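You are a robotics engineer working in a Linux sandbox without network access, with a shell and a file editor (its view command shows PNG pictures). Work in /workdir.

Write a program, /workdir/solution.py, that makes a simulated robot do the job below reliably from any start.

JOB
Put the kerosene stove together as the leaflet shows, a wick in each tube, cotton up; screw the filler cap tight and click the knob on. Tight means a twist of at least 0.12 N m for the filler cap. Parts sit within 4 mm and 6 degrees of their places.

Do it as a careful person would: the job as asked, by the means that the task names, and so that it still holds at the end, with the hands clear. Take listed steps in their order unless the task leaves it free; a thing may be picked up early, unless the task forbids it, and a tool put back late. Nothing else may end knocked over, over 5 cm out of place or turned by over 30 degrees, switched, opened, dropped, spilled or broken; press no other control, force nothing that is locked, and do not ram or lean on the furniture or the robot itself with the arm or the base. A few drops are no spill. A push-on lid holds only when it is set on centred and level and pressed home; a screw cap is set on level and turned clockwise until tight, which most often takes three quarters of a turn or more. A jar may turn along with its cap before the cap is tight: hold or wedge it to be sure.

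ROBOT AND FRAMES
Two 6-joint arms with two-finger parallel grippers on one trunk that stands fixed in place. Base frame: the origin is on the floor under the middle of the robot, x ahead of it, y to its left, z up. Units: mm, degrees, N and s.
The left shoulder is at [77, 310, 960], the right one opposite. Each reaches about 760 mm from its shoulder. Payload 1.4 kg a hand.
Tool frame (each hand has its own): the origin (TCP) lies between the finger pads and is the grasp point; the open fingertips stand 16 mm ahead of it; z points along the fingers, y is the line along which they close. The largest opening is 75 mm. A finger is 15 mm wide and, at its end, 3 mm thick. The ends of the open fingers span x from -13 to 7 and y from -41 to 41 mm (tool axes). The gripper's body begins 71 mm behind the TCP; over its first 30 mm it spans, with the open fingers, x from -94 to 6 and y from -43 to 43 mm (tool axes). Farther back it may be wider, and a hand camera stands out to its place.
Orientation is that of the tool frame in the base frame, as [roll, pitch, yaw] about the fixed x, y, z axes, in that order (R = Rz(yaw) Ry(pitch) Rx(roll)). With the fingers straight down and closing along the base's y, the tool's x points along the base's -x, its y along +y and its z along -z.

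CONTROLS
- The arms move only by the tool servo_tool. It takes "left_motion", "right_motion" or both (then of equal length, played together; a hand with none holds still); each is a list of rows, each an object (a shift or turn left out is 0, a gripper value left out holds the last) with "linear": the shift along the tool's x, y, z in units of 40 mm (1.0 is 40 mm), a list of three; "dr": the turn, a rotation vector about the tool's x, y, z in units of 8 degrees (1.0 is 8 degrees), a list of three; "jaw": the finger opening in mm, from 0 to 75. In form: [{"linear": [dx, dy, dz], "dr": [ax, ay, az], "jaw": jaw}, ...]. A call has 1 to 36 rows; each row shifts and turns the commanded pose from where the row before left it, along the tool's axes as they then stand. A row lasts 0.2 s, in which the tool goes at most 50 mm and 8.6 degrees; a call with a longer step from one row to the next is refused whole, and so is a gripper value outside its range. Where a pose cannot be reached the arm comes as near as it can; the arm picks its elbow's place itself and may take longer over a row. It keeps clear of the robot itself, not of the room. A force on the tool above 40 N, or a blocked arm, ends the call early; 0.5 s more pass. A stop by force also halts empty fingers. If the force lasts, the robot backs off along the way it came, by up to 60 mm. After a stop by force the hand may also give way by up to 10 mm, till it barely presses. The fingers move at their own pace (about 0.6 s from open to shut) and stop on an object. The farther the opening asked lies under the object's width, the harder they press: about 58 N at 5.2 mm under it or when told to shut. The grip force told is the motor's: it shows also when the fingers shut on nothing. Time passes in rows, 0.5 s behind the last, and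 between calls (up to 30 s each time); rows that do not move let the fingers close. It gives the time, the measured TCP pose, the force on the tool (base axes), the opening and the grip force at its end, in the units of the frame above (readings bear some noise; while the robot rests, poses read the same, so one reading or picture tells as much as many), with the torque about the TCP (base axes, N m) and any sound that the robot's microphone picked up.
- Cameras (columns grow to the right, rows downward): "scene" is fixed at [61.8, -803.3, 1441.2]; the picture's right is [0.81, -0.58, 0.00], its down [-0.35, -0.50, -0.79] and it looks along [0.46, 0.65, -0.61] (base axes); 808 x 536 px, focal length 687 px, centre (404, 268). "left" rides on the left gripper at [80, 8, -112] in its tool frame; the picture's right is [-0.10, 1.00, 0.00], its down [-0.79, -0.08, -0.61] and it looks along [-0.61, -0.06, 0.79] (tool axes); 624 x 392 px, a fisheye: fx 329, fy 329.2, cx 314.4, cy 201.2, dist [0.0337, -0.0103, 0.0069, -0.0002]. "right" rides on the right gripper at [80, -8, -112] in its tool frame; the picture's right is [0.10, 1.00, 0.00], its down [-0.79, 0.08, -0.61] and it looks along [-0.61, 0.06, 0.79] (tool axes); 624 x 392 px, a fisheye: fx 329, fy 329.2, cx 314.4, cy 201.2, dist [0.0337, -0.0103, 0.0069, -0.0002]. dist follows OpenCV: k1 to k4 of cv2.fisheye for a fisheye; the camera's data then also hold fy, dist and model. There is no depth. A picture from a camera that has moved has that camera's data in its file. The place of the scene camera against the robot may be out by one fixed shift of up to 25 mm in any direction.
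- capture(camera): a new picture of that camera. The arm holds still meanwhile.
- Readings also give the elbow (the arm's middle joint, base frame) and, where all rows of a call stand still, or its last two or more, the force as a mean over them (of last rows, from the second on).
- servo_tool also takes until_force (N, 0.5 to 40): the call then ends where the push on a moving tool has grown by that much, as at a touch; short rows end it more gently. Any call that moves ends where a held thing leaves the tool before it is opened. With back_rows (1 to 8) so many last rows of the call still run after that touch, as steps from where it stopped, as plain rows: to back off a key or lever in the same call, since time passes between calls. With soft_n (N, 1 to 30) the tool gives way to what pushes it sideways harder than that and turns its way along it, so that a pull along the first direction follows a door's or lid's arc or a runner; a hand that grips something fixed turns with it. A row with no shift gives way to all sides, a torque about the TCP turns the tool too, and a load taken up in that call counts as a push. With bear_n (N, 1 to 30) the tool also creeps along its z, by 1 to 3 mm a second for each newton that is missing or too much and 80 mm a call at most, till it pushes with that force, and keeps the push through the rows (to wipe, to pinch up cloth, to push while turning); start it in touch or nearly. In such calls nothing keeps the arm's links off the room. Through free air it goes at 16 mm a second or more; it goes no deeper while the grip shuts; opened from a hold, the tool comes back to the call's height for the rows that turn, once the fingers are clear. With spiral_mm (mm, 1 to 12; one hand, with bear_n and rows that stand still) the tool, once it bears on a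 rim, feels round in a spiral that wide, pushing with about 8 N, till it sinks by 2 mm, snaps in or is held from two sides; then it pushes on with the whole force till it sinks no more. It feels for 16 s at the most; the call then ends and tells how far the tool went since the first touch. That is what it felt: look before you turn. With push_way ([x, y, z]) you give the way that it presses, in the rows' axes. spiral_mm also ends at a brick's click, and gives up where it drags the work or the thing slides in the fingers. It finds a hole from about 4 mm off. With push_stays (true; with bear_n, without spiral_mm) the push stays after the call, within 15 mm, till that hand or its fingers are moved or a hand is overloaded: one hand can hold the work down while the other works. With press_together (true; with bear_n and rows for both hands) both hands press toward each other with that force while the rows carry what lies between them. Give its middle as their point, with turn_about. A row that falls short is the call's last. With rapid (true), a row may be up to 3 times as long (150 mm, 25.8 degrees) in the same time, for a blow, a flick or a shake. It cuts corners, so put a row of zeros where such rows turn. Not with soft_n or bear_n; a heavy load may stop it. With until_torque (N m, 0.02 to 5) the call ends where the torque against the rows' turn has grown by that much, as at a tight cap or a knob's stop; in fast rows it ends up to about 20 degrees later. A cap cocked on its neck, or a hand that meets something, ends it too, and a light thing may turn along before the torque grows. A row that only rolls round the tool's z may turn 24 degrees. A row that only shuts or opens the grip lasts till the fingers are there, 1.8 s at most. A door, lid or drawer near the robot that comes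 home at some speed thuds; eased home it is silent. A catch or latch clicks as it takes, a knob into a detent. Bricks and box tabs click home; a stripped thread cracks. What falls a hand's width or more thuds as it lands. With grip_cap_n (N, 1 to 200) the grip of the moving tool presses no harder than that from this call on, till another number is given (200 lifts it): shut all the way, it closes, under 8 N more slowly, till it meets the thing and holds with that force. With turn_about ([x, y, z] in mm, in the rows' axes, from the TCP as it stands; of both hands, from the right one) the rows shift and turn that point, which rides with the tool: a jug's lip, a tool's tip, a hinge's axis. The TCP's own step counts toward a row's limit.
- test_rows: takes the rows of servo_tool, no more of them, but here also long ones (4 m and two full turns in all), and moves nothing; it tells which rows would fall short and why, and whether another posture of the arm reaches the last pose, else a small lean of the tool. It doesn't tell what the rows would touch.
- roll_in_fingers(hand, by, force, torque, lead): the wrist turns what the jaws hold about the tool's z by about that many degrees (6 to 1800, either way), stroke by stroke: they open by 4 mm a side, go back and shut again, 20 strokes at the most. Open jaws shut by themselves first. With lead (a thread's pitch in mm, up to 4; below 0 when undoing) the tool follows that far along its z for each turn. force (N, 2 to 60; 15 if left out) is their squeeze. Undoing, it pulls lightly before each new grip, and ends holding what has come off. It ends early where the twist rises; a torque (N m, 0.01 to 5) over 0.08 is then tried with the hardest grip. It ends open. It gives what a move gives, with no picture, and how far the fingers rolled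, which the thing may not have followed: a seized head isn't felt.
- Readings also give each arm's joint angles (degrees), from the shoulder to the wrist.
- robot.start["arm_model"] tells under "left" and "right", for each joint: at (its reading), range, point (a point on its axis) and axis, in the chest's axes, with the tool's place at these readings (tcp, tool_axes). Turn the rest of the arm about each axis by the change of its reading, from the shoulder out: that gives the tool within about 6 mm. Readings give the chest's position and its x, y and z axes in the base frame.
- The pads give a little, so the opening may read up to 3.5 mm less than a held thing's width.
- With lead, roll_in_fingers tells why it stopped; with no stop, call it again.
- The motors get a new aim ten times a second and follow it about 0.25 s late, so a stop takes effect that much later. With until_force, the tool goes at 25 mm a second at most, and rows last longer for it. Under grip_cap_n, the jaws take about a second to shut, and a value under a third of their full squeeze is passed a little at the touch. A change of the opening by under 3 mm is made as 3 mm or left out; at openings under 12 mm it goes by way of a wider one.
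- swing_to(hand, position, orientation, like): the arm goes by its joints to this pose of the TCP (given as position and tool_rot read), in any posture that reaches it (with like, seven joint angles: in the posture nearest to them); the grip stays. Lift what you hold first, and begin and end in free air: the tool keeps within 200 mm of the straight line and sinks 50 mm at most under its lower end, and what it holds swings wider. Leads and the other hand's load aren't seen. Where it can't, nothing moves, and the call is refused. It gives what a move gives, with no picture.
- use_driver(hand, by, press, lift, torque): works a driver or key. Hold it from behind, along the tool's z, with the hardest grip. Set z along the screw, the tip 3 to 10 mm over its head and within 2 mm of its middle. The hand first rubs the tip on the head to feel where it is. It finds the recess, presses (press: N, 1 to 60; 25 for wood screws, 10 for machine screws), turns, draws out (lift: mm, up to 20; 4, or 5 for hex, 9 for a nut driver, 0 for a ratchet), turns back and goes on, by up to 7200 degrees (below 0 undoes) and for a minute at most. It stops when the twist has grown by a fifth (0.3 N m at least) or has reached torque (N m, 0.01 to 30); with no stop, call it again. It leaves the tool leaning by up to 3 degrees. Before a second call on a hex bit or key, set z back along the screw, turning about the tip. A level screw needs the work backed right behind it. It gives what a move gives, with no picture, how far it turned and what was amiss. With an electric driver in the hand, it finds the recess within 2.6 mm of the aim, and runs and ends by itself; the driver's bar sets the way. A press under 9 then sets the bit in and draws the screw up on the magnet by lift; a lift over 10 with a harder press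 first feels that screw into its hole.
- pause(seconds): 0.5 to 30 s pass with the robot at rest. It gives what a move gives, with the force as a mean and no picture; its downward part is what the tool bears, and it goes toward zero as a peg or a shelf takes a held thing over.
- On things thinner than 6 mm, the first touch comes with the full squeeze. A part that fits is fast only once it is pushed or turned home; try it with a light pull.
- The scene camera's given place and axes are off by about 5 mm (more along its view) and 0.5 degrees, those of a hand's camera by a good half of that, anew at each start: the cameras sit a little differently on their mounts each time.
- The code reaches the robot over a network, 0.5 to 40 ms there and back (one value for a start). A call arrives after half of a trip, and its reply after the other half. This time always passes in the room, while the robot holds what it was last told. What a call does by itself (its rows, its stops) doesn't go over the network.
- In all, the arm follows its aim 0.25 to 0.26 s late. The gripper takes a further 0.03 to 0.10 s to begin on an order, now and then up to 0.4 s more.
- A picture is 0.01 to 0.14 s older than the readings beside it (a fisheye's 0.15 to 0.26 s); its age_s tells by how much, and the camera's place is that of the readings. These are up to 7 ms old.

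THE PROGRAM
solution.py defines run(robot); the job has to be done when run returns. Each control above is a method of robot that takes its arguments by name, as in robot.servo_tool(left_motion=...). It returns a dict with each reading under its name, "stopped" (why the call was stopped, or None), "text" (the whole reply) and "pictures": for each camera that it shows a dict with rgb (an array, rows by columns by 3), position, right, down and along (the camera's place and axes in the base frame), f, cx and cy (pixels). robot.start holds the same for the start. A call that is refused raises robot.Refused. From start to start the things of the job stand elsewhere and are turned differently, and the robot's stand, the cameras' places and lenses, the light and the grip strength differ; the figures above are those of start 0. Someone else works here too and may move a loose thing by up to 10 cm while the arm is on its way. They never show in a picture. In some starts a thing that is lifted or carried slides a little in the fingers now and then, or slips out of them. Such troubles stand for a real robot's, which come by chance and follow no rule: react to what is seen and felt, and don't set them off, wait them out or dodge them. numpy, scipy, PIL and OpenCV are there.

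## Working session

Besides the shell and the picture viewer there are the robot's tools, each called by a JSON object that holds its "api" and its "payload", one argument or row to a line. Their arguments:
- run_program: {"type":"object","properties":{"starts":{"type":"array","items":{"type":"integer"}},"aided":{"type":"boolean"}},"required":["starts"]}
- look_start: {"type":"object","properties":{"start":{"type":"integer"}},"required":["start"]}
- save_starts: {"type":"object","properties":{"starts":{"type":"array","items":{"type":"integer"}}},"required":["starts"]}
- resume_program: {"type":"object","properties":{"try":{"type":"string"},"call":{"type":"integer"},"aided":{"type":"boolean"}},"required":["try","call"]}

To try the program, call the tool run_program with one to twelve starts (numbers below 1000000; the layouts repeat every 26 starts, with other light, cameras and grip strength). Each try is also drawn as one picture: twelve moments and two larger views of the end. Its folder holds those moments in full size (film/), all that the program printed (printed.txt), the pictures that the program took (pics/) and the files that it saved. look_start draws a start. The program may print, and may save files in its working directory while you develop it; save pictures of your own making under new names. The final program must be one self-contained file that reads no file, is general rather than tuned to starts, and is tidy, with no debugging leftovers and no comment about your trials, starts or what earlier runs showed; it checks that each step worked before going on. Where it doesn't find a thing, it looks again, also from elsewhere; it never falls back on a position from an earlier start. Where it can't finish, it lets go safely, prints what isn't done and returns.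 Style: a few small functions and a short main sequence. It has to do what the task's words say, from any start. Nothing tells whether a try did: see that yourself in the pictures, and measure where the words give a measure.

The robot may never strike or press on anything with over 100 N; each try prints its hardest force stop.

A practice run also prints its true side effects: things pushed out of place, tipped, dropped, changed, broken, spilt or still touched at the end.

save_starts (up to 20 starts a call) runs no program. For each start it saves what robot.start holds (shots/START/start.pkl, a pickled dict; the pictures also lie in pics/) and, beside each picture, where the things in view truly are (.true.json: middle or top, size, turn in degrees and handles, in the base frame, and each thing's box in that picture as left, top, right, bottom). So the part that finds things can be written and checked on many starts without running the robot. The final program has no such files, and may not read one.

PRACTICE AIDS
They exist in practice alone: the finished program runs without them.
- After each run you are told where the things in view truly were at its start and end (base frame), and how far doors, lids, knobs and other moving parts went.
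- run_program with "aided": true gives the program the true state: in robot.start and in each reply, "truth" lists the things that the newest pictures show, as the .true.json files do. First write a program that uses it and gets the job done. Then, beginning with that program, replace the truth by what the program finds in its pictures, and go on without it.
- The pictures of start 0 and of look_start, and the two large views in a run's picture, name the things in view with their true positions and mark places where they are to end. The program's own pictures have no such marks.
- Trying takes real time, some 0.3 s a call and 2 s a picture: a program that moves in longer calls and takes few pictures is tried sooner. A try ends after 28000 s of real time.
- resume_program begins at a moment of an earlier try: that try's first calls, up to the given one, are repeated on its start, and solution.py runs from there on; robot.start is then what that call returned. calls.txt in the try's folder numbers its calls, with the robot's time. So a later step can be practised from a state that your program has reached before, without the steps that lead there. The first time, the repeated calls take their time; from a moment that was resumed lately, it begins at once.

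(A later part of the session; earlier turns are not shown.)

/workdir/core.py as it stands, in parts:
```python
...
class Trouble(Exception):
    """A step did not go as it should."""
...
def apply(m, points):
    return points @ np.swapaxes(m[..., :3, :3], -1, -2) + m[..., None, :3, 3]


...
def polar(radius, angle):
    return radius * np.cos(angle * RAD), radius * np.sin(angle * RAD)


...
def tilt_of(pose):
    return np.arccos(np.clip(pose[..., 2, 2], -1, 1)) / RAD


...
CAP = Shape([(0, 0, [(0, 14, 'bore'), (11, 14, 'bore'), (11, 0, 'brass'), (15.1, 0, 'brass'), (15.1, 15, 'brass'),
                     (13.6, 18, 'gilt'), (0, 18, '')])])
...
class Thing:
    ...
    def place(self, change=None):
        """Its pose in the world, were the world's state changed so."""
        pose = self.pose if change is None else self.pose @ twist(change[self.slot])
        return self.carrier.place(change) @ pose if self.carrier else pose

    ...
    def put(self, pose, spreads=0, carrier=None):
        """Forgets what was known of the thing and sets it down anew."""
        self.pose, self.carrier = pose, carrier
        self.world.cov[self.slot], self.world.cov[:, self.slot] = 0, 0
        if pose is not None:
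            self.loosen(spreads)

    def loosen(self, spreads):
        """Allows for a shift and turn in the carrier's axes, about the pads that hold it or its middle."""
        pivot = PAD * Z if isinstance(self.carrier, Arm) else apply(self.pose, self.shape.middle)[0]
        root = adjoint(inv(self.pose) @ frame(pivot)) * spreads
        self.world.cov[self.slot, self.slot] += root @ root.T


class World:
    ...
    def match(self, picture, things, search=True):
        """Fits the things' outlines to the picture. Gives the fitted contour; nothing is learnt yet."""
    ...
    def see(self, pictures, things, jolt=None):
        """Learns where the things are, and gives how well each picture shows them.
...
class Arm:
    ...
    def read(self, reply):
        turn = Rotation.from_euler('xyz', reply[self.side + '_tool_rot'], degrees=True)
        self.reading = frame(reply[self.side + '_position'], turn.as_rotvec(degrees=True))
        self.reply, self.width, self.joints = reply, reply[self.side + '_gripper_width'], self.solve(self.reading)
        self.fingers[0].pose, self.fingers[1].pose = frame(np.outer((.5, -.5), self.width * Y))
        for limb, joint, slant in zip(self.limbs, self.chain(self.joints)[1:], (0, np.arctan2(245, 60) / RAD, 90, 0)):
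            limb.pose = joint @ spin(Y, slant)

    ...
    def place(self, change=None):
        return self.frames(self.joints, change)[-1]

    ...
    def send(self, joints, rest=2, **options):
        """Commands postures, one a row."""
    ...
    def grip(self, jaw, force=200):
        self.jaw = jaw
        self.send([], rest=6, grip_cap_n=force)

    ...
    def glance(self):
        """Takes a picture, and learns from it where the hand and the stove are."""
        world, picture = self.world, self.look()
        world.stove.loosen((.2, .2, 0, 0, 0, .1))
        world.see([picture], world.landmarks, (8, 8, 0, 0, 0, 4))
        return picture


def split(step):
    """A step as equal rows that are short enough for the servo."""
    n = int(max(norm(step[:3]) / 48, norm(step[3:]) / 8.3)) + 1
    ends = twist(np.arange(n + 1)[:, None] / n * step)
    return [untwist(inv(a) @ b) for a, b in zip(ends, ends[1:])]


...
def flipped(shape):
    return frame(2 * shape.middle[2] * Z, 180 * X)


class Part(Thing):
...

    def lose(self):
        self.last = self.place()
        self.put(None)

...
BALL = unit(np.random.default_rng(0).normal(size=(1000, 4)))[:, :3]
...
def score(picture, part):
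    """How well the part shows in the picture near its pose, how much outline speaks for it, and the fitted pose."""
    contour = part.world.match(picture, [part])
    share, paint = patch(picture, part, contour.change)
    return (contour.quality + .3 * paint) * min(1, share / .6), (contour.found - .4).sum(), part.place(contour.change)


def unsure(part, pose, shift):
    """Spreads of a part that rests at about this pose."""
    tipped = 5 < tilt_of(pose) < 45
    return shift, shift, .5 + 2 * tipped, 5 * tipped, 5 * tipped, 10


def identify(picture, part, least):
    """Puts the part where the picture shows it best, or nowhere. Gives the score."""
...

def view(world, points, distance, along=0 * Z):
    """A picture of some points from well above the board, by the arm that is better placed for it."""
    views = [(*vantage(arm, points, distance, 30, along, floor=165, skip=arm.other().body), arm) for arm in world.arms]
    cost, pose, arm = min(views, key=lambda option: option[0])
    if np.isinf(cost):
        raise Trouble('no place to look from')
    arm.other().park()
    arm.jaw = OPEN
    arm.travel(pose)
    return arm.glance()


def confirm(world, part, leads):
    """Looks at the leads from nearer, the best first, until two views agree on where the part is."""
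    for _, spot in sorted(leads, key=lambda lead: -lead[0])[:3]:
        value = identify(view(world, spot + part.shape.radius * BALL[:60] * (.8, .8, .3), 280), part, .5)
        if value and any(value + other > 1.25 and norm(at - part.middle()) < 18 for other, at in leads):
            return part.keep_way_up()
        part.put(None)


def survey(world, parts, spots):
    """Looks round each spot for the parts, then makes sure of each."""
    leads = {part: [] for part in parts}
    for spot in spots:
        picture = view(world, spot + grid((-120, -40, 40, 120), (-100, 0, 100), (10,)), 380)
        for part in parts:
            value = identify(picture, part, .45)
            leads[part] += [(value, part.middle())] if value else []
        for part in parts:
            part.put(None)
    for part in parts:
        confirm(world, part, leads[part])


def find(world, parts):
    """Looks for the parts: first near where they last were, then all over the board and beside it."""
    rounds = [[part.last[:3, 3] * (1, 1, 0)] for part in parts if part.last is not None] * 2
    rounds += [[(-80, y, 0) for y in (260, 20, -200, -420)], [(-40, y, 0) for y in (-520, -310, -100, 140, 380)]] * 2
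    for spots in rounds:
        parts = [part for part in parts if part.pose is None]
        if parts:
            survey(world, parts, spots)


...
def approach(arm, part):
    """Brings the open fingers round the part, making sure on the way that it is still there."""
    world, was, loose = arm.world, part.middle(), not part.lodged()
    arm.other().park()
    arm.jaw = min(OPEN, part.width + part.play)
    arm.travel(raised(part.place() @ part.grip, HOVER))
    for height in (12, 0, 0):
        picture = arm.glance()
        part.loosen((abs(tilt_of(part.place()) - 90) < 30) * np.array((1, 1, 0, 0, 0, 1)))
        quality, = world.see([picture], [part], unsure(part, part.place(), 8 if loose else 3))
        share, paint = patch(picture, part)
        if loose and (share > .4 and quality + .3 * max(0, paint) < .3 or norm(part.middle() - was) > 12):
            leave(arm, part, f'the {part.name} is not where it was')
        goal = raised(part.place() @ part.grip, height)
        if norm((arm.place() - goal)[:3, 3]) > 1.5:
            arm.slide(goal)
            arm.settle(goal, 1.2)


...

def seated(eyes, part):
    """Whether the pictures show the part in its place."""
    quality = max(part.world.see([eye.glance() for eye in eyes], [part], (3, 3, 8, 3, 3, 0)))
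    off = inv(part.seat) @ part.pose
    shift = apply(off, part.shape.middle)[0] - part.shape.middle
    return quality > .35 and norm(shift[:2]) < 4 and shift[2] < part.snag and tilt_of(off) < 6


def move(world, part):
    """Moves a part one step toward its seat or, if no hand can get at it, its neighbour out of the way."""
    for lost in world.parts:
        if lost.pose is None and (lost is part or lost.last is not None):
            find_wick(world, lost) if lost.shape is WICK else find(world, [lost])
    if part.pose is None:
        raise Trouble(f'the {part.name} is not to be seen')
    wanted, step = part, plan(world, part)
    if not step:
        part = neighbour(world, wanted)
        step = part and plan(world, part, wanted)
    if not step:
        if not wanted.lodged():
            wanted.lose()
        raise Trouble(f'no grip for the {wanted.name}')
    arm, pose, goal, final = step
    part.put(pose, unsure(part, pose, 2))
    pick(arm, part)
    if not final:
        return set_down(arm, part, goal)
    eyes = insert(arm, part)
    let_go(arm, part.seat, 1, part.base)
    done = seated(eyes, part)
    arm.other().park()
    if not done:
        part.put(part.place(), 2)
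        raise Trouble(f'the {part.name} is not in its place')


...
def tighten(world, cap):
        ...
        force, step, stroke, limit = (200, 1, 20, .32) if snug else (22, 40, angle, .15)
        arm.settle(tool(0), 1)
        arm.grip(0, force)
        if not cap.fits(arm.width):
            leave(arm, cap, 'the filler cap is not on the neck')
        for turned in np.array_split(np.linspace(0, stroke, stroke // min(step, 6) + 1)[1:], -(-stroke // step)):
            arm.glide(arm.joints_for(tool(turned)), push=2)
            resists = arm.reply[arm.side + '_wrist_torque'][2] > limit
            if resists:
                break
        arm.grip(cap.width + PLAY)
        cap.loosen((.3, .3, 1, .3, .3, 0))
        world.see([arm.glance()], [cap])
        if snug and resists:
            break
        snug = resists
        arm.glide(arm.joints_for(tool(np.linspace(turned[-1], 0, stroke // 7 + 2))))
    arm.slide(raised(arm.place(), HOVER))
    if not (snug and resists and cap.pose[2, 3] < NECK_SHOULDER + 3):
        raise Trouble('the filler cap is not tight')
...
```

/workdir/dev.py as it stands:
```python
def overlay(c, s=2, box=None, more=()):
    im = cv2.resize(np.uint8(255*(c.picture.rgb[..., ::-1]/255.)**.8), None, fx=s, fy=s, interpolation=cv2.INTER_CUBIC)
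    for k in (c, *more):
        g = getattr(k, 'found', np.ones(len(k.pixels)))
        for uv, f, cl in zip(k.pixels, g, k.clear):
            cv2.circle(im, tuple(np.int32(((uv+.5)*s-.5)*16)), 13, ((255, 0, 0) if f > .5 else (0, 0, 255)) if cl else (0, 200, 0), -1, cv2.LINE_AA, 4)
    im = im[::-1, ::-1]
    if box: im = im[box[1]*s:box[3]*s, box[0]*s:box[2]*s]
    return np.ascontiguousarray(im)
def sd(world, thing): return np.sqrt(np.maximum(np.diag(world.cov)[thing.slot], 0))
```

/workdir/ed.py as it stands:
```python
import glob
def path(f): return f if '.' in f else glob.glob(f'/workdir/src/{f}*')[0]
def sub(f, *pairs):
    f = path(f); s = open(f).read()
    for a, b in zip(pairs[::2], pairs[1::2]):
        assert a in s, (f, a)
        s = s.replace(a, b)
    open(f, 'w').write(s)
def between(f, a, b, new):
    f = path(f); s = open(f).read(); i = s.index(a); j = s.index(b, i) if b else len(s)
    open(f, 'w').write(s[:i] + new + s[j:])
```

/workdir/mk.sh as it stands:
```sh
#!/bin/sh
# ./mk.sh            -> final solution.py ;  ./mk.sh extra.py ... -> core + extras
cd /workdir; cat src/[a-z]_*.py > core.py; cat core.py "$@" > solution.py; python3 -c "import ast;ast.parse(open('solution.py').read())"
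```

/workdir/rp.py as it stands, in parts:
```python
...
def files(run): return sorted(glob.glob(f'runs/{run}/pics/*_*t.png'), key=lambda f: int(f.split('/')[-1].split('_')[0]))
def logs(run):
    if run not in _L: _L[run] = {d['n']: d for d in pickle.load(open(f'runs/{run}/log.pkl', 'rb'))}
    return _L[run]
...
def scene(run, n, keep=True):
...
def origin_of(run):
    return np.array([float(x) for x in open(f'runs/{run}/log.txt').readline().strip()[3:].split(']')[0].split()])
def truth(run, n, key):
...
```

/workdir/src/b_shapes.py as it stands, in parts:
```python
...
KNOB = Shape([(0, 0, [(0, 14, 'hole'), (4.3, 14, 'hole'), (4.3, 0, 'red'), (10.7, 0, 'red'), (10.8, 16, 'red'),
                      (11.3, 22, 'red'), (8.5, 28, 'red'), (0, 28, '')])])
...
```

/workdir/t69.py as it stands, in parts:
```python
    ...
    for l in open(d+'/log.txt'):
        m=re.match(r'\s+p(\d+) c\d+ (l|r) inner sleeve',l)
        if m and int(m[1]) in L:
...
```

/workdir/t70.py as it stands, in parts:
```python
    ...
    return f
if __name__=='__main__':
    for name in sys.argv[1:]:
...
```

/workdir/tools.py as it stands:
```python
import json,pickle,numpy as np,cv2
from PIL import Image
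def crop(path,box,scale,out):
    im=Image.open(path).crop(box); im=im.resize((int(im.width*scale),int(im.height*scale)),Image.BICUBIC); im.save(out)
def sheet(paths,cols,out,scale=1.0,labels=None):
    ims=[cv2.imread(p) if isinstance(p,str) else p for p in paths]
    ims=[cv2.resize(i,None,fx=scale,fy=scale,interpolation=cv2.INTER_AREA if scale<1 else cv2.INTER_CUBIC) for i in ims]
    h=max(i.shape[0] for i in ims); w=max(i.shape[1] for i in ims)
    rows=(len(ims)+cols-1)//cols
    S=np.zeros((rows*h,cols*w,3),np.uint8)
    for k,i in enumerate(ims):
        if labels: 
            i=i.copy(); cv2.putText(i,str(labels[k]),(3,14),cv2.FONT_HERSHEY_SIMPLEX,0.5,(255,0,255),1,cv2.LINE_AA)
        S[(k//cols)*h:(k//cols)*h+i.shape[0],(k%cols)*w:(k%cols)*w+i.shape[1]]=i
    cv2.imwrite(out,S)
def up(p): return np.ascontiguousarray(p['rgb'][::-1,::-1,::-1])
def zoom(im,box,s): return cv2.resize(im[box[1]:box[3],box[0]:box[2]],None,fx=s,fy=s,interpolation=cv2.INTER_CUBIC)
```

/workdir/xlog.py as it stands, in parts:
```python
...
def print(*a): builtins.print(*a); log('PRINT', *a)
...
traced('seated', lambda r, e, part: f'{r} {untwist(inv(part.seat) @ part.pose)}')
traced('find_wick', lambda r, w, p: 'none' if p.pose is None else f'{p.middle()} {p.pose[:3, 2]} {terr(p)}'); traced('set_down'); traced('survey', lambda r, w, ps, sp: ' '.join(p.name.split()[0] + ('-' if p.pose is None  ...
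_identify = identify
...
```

View /workdir/v/a.png

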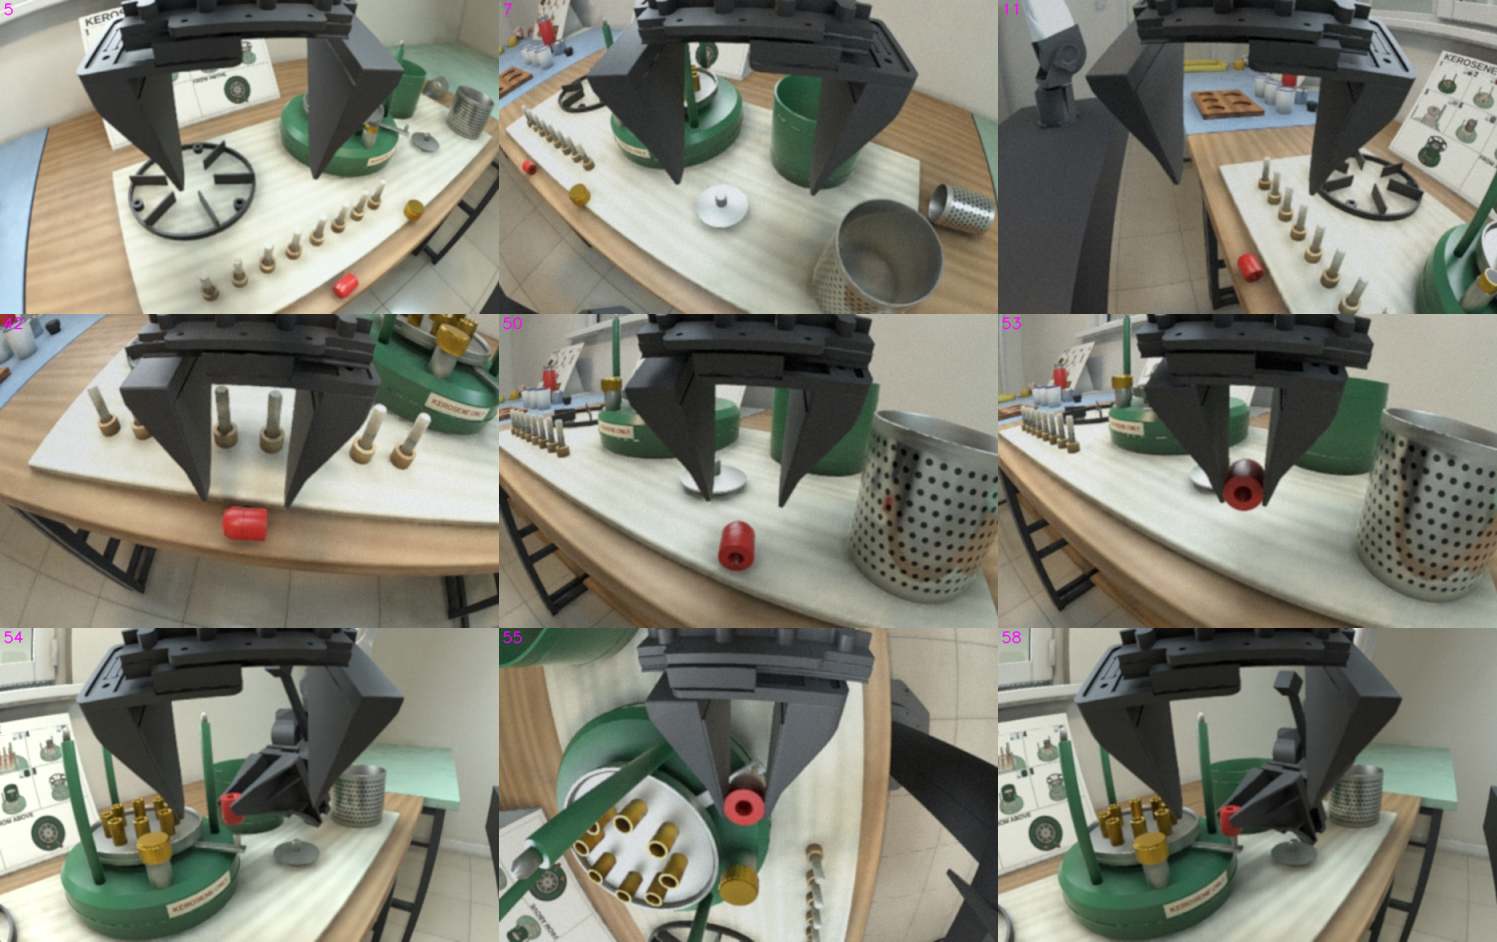

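```bash
cd /workdir && cat > t74.py <<'E'
from rp import *
import re
def cases(runs,key='knob'):
    for d in runs:
        run=d[5:]
        try: L=logs(run); assert files(run)
        except Exception: continue
        st=None; k=0
        for l in open(d+'/log.txt'):
            if l.startswith('> '): st=l.split()[1]; k=0
            m=re.match(r'\s+p(\d+) c\d+ (l|r) '+key,l)
            if m and st=='pick' and int(m[1])+1 in L and key in L[int(m[1])]['things']: yield run,int(m[1]),k; k+=1
if __name__=='__main__':
  runs=sorted(glob.glob('runs/03[689]_*')+glob.glob('runs/04[01]*'))[int(sys.argv[1])::2]
  for run,n,k in cases(runs):
    if run=='041_start295' and 100<n<340: continue
    pic,w,P=scene(run,n); p=P['knob']; T=p.pose; r=[]
    for pose in (T,T@flipped(KNOB)):
        p.put(pose,(2,2,1,0,0,5)); v,proof,_=score(pic,p); r.append((v,proof))
    print((f'\n{run[-3:]} {n} t{tilt_of(T):.0f}' if k==0 else '')+f' | {r[0][0]:.2f} {r[1][0]-r[0][0]:+.2f} {r[1][1]-r[0][1]:+.0f}',end='')
E
OMP_NUM_THREADS=1 python3 t74.py 0 > f1.txt 2>&1 & OMP_NUM_THREADS=1 python3 t74.py 1 > f2.txt 2>&1; wait; cat f1.txt f2.txt
```

```text
105 47 t90 | 1.03 -0.24 -15 | 1.01 -0.13 -9 | 1.03 -0.17 -12 | 1.04 -0.20 -9
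105 53 t90 | 1.04 -0.24 -16 | 0.96 -0.28 -18 | 0.90 -0.27 -18 | 0.80 -0.24 -11
121 43 t90 | 1.02 -0.28 -19 | 0.85 -0.19 -12 | 0.81 -0.25 -20 | 0.90 -0.26 -11
155 43 t90 | 1.08 -0.25 -14 | 1.03 -0.26 -18 | 0.99 -0.22 -15 | 0.95 -0.26 -11
208 42 t90 | 1.05 -0.22 -10 | 0.97 -0.20 -12 | 0.95 -0.26 -16 | 0.77 -0.26 -11
211 49 t180 | 0.85 -0.07 -11 | 0.92 -0.09 -13 | 0.94 -0.04 -11 | 0.94 -0.29 -20
211 56 t90 | 1.10 -0.17 -10 | 1.05 -0.24 -21 | 1.02 -0.21 -20 | 1.04 -0.20 -15
215 51 t90 | 1.02 -0.28 -17 | 0.96 -0.28 -19 | 0.83 -0.36 -21 | 0.72 -0.25 -11
228 43 t90 | 1.03 -0.15 -9 | 0.99 -0.09 -6 | 0.97 -0.12 -8 | 1.06 -0.21 -9
228 49 t90 | 0.98 -0.30 -20 | 0.88 -0.28 -16 | 0.71 -0.19 -12 | 0.75 -0.24 -10
230 47 t90 | 0.85 -0.15 -9 | 0.82 -0.21 -13 | 0.79 -0.24 -13 | 0.82 -0.30 -14
242 44 t90 | 1.01 -0.12 -12 | 0.91 -0.08 -8 | 0.85 -0.06 -5 | 0.87 -0.04 -5
242 50 t90 | 1.06 -0.23 -13 | 0.98 -0.22 -13 | 0.88 -0.18 -11 | 0.95 -0.25 -11
246 96 t90 | 1.09 -0.27 -15 | 1.07 -0.31 -19 | 1.05 -0.28 -19 | 1.05 -0.33 -18
246 103 t90 | 1.07 -0.21 -17 | 1.01 -0.22 -20 | 1.04 -0.24 -21 | 0.98 -0.16 -12
250 43 t90 | 1.04 -0.26 -16 | 0.00 +0.00 +0 | 0.00 +0.00 +0 | 0.84 -0.27 -13
269 41 t90 | 1.06 -0.18 -10 | 1.02 -0.16 -11 | 1.01 -0.14 -11 | 1.07 -0.23 -10
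269 47 t90 | 1.04 -0.15 -9 | 1.07 -0.18 -12 | 1.07 -0.16 -12 | 0.97 -0.16 -8
273 43 t90 | 1.00 -0.14 -15 | 1.02 -0.16 -18 | 0.98 -0.15 -18 | 0.96 -0.19 -16
273 49 t90 | 1.10 -0.16 -17 | 0.99 -0.18 -17 | 1.01 -0.15 -16 | 1.00 -0.15 -11
276 45 t90 | 1.07 -0.25 -15 | 0.45 -0.13 -1 | 0.02 -0.09 -7 | 0.76 -0.27 -13
284 44 t180 | 0.19 -0.06 -3 | 0.33 -0.05 -6 | 0.47 -0.06 -9 | 0.36 -0.32 -14
284 53 t90 | 1.06 -0.17 -10 | 1.05 -0.18 -14 | 1.00 -0.17 -13 | 1.03 -0.14 -9
276 43 t90 | 1.08 -0.25 -15 | 0.14 -0.07 -3 | -0.03 -0.04 -2 | 0.84 -0.29 -13
289 44 t180 | 0.50 +0.03 -1 | 0.84 -0.02 -12 | 0.91 -0.00 -11 | 0.76 -0.11 -11
289 51 t90 | 1.08 -0.17 -10 | 1.00 -0.23 -20 | 0.97 -0.23 -22 | 0.96 -0.18 -14
295 42 t90 | 0.83 +0.21 +13 | 0.89 +0.14 +10 | 0.87 +0.15 +11 | 0.82 +0.25 +12
295 50 t90 | 0.98 +0.04 +8 | 0.92 +0.02 +6 | 0.87 +0.03 +7 | 0.78 +0.04 +5
295 86 t90 | 0.98 +0.02 +8 | 0.93 +0.03 +9 | 0.87 +0.02 +6 | 0.81 -0.00 +4
295 340 t90 | 0.03 -0.07 -9
295 343 t90 | 0.96 -0.14 -13 | 0.97 -0.14 -15 | 0.95 -0.20 -21 | 0.92 -0.17 -14
295 349 t90 | 1.10 -0.14 -15 | 1.07 -0.22 -21 | 1.04 -0.24 -20 | 1.03 -0.22 -13
308 44 t90 | 0.93 -0.17 -10 | 0.78 -0.18 -10 | 0.69 -0.10 -7 | 0.72 -0.20 -10
119 45 t90 | 1.03 -0.23 -14 | 0.85 -0.21 -14 | 0.76 -0.13 -10 | 0.76 -0.17 -6
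119 52 t90 | 1.00 -0.23 -15 | 0.79 -0.18 -13 | 0.62 -0.16 -15 | 0.65 -0.18 -10
139 16 t90 | 0.32 -0.04 -1 | 0.14 +0.04 -2
139 26 t90 | 0.83 -0.16 -10 | 0.95 -0.17 -12 | 1.01 -0.17 -11 | 1.08 -0.34 -17
139 66 t90 | 1.02 -0.26 -16 | 0.94 -0.30 -20 | 0.88 -0.33 -24 | 0.88 -0.28 -12
166 49 t90 | 1.10 -0.18 -10 | 1.11 -0.16 -13 | 1.08 -0.16 -11 | 1.09 -0.14 -5
166 55 t90 | 1.05 -0.26 -14 | 1.03 -0.20 -13 | 1.03 -0.22 -15 | 0.95 -0.14 -6
210 43 t90 | 1.04 -0.25 -15 | 0.94 -0.29 -19 | 0.88 -0.32 -20 | 0.85 -0.24 -9
213 47 t90 | 1.08 -0.27 -16 | 0.89 -0.19 -15 | 0.86 -0.14 -9 | 0.87 -0.28 -15
219 43 t90 | 1.03 -0.25 -14 | 0.81 -0.17 -11 | 0.73 -0.18 -14 | 0.90 -0.27 -12
232 46 t180 | 0.06 -0.15 -8 | 0.16 -0.25 -15 | 0.16 -0.26 -16 | 0.20 -0.23 -12
232 52 t90 | 0.99 -0.32 -18 | 0.93 -0.27 -13 | 0.77 -0.23 -13 | 0.86 -0.31 -12
233 44 t90 | 1.08 -0.24 -12 | 1.03 -0.23 -14 | 0.98 -0.23 -15 | 0.93 -0.28 -12
243 46 t90 | 1.04 -0.17 -11 | 1.01 -0.08 -6 | 0.96 -0.13 -10 | 1.08 -0.25 -10
243 53 t90 | 1.07 -0.16 -10 | 1.06 -0.16 -12 | 1.06 -0.18 -13 | 1.00 -0.22 -11
248 52 t90 | 1.09 -0.18 -11 | 1.08 -0.18 -11 | 1.07 -0.19 -14 | 1.10 -0.16 -5
248 58 t90 | 1.07 -0.21 -15 | 0.99 -0.21 -17 | 0.95 -0.23 -20 | 0.98 -0.14 -12
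257 42 t90 | 1.03 -0.17 -12 | 0.89 -0.15 -11 | 0.85 -0.12 -9 | 0.73 -0.05 -3
257 48 t90 | 1.09 -0.17 -14 | 1.05 -0.25 -21 | 0.96 -0.23 -21 | 1.01 -0.19 -15
272 53 t90 | 0.95 -0.08 -10 | 0.83 -0.11 -13 | 0.75 -0.12 -15 | 0.87 -0.20 -17
272 59 t90 | 1.04 -0.18 -12 | 0.95 -0.21 -18 | 0.92 -0.20 -18 | 0.91 -0.24 -14
274 73 t90 | 1.07 -0.15 -10 | 1.09 -0.17 -10 | 1.06 -0.20 -15 | 1.09 -0.19 -7
274 79 t90 | 1.06 -0.16 -9 | 1.05 -0.11 -7 | 1.03 -0.14 -10 | 0.97 -0.14 -7
282 44 t90 | 1.00 -0.20 -12 | 0.90 -0.17 -8 | 0.96 -0.32 -18 | 0.82 -0.29 -12
285 43 t90 | 1.02 -0.21 -10 | 0.99 -0.21 -12 | 0.92 -0.25 -18 | 0.87 -0.26 -11
282 48 t90 | 1.01 -0.20 -12 | 0.92 -0.16 -7 | 0.94 -0.25 -13 | 0.86 -0.30 -13
293 44 t90 | 1.00 -0.25 -14 | 0.95 -0.28 -17 | 0.82 -0.27 -14 | 0.76 -0.24 -9
293 50 t90 | 1.02 -0.25 -11 | 0.96 -0.30 -17 | 0.92 -0.34 -21 | 0.72 -0.25 -11
298 50 t90 | 1.07 -0.16 -10 | 1.06 -0.16 -13 | 1.04 -0.20 -16 | 1.07 -0.21 -9
298 57 t90 | 1.02 -0.13 -15 | 1.01 -0.16 -19 | 0.96 -0.18 -21 | 0.96 -0.21 -19
298 64 t90 | 1.09 -0.15 -8 | 1.07 -0.20 -20 | 1.04 -0.20 -21 | 1.03 -0.11 -12
310 79 t180 | 0.59 -0.00 -8 | 0.77 +0.04 -8 | 0.88 +0.00 -11 | 0.86 -0.03 -10
310 85 t90 | 0.97 -0.13 -12 | 0.99 -0.20 -22 | 0.94 -0.19 -21 | 1.00 -0.20 -18
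310 91 t90 | 1.05 -0.18 -11 | 1.01 -0.15 -11 | 0.98 -0.18 -14 | 0.95 -0.12 -7
```

```bash
cd /workdir && python3 - <<'E'
from ed import *
sub('f_find', """def view(world, points, distance, along=0 * Z):""", """def turned_round(picture, part):
    \"\"\"Whether a near picture shows the part end for end; if so, its pose is mended.\"\"\"
    poses, proofs = (part.pose, part.pose @ flipped(part.shape)), []
    for pose in poses:
        part.put(pose, unsure(part, pose, 2))
        proofs.append(score(picture, part)[1])
    turned = bool(proofs[1] > proofs[0] + 3)
    part.put(poses[turned], unsure(part, poses[turned], 2))
    return turned


def view(world, points, distance, along=0 * Z):""",
"def confirm(world, part, leads):", "def confirm(world, part, leads, along):",
"""        value = identify(view(world, spot + part.shape.radius * BALL[:60] * (.8, .8, .3), 280), part, .5)
""", """        value = identify(view(world, spot + part.shape.radius * BALL[:60] * (.8, .8, .3), 280, along), part, .5)
""",
"def survey(world, parts, spots):", "def survey(world, parts, spots, along):",
"""Looks round each spot for the parts, then makes sure of each.""", """Looks round each spot for the parts, then makes sure of each, looking along a given line.""",
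"        confirm(world, part, leads[part])", "        confirm(world, part, leads[part], along)",
"""    for spots in rounds:
        parts =""", """    for k, spots in enumerate(rounds):
        parts =""",
"            survey(world, parts, spots)", "            survey(world, parts, spots, np.r_[polar(min(k, 1.5), 70 * k), 0])")
sub('h_move', """        picture = arm.glance()
        part.loosen((abs(tilt_of""", """        picture = arm.glance()
        if height and part.shape is KNOB and turned_round(picture, part):
            raise Trouble('the knob lies the other way round')
        part.loosen((abs(tilt_of""")
between('h_move', "def seated(eyes, part):", "def move(world, part):", """def seated(eyes, part):
    \"\"\"Whether the pictures show the part in its place.\"\"\"
    quality = max(part.world.see([eye.glance() for eye in eyes], [part], (3, 3, 8, 3, 3, 0)))
    return quality > .35 and part.at_seat()


""")
sub('h_move', """        raise Trouble(f'the {part.name} is not to be seen')
""", """        raise Trouble(f'the {part.name} is not to be seen')
    if part.shape in (CAP, KNOB) and part.at_seat():  # these may have caught already, and would lift the stove
        return part.put(inv(part.base.place()) @ part.place(), 1, part.base)
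""")
sub('e_parts', """    def lose(self):""", """    def at_seat(self):
        off = inv(self.base.place() @ self.seat) @ self.place()
        shift = apply(off, self.shape.middle)[0] - self.shape.middle
        return norm(shift[:2]) < 4 and shift[2] < self.snag and tilt_of(off) < 6

    def lose(self):""")
sub('i_main', """            if resists:
                break
        arm.grip(""", """            if resists:
                arm.send(arm.joints)
                break
        arm.grip(""")
sub('xlog.py', "lambda r, w, ps, sp:", "lambda r, w, ps, *a:")
E
./mk.sh
(OMP_NUM_THREADS=1 P=filler,knob timeout 3000 python3 - <<'E' > f1.txt 2>&1 &
import sys; sys.argv=['fake.py']+[str(n) for n in range(0,26,2)]
import core; core.turned_round=lambda *a: False
exec(open('fake.py').read())
E
OMP_NUM_THREADS=1 P=filler,knob timeout 3000 python3 - <<'E' > f2.txt 2>&1 &
import sys; sys.argv=['fake.py']+[str(n) for n in range(1,26,2)]
import core; core.turned_round=lambda *a: False
exec(open('fake.py').read())
E
wait); cat f1.txt f2.txt
```

```text
Still running in the background as job /tmp/bash_jobs.1000/a370e9e70fa7 (pid 5972).
```

```bash
cd /workdir; cat /tmp/bash_jobs.1000/a370e9e70fa7/rc; cat f1.txt | cut -c1-200 | tail -60; echo; cat f2.txt | cut -c1-200 | tail -60; wc -l src/*.py solution.py
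```

```text
0: filler:r(51,15)(-20,15)[9s] turn:r(80,45)120z12 knob:r(-77,24)(-90,-65)[4s] | 21s 54 calls
2: filler:l(-11,15)(-40,15)[8s] turn:r(90,45)120z12 knob:l(-92,24)(-160,-65)[7s] | 26s 54 calls
4: filler:r(32,5)(-20,5)[9s] turn:r(80,45)120z12 knob:r(50,10)(60,20)*[-204.  -90.]E[22s] knob:r(-30,-30)(-40,60)[5s] | 49s 62 calls
6: filler:l(-89,20)(-50,20)[10s] turn:l(-20,5)100z12 knob:r(95,44)(140,-45)[8s] | 34s 51 calls
8: filler:l(-77,15)(-40,15)[8s] turn:l(-20,5)100z12 knob:r(41,40)(18,20)*[-105. -146.]E[49s] knob:r(108,25)(140,-65)[8s] | 83s 63 calls
10: filler:r(16,10)(-20,10)[11s] turn:r(80,45)120z12 knob:r(-0,39)(-90,-50)[3s] | 26s 50 calls
12: filler:l(-28,-18)(-140,-40)[24s] turn:l(-20,5)100z12 knob:r(22,-0)(-34,-0)*[  57. -347.]E[44s] knob:r(56,55)(140,-35)[5s] | 86s 64 calls
14: none outer:r(-15,15)(13,15)*[  22. -194.] filler:r(3,-15)(-30,-15)[9s] turn:l(-20,5)100z12 knob:r(17,-1)(-100,-0)*[-180. -396.][40s] knob:r(80,-35)(90,55)[6s] | 93s 78 calls
16: filler:r(171,18)(70,45)[9s] turn:l(-20,5)100z12 knob:l(-136,4)(-99,5)*[-193.  -96.][41s] knob:r(81,-25)(80,65)[8s] | 76s 64 calls
18: filler:l(-23,60)(-60,60)[20s] turn:r(90,45)120z12 knob:r(-17,49)(-80,-40)[4s] | 35s 52 calls
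20: filler:l(-48,15)(-40,15)[13s] turn:r(90,45)120z12 knob:r(147,-29)(70,60)[5s] | 31s 51 calls

1: filler:l(-75,5)(-30,5)[9s] turn:l(-20,5)100z12 knob:r(174,10)(-32,10)*[-105. -176.][54s] knob:r(-32,45)(140,-45)[8s] | 87s 65 calls
3: filler:l(-53,15)(-40,15)[11s] turn:r(90,45)120z12 knob:r(100,-35)(-36,55)*[-200.  -77.][73s] knob:r(-36,-25)(70,65)[8s] | 107s 64 calls
5: filler:r(17,5)(-20,5)[9s] turn:r(90,45)120z12 knob:l(80,-29)(-80,60)[6s] | 30s 54 calls
7: filler:l(-2,5)(-130,5)[8s] turn:r(90,45)120z12 knob:r(-23,6)(-120,5)*[-134. -359.][32s] knob:r(-120,-40)(80,50)[6s] | 60s 64 calls
9: filler:r(33,5)(-20,5)[8s] turn:r(80,45)120z12 knob:r(5,4)(126,5)*[-199.  -40.][31s] knob:r(-54,-25)(70,65)[5s] | 53s 63 calls
11: filler:r(77,0)(-20,0)[10s] turn:l(-20,5)100z12 knob:r(93,34)(-90,-55)[5s] | 26s 55 calls
13: filler:l(-9,-6)(-150,-35)[9s] turn:l(-20,5)100z12 knob:r(-117,30)(140,-60)[8s] | 34s 52 calls
15: filler:r(39,10)(-20,10)[13s] turn:r(80,45)120z12 knob:r(-59,-11)(-2,-10)*[-177. -387.][46s] knob:r(-2,45)(130,-45)[4s] | 77s 62 calls
17: filler:l(-4,5)(-30,5)[8s] turn:l(-20,5)100z12 knob:r(85,-29)(80,60)[8s] | 29s 51 calls
19: filler:r(70,5)(-20,5)[10s] turn:l(-20,5)100z12 knob:r(84,24)(-80,-65)[6s] | 33s 55 calls
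21: filler:r(-65,15)(-20,15)[7s] turn:r(80,45)120z12 knob:r(-31,44)(-90,-45)[4s] | 22s 51 calls
23: filler:r(56,15)(-20,15)[7s] turn:r(80,45)120z12 knob:r(127,-34)(60,55)[5s] | 23s 52 calls
    93 src/a_math.py
   180 src/b_shapes.py
   133 src/c_see.py
   139 src/d_world.py
   250 src/e_arm.py
    89 src/e_parts.py
   236 src/f_find.py
   123 src/g_plan.py
   200 src/h_move.py
   106 src/i_main.py
  1549 solution.py
  3098 totalcat: /tmp/bash_jobs.1000/a370e9e70fa7/rc: No such file or directory
```

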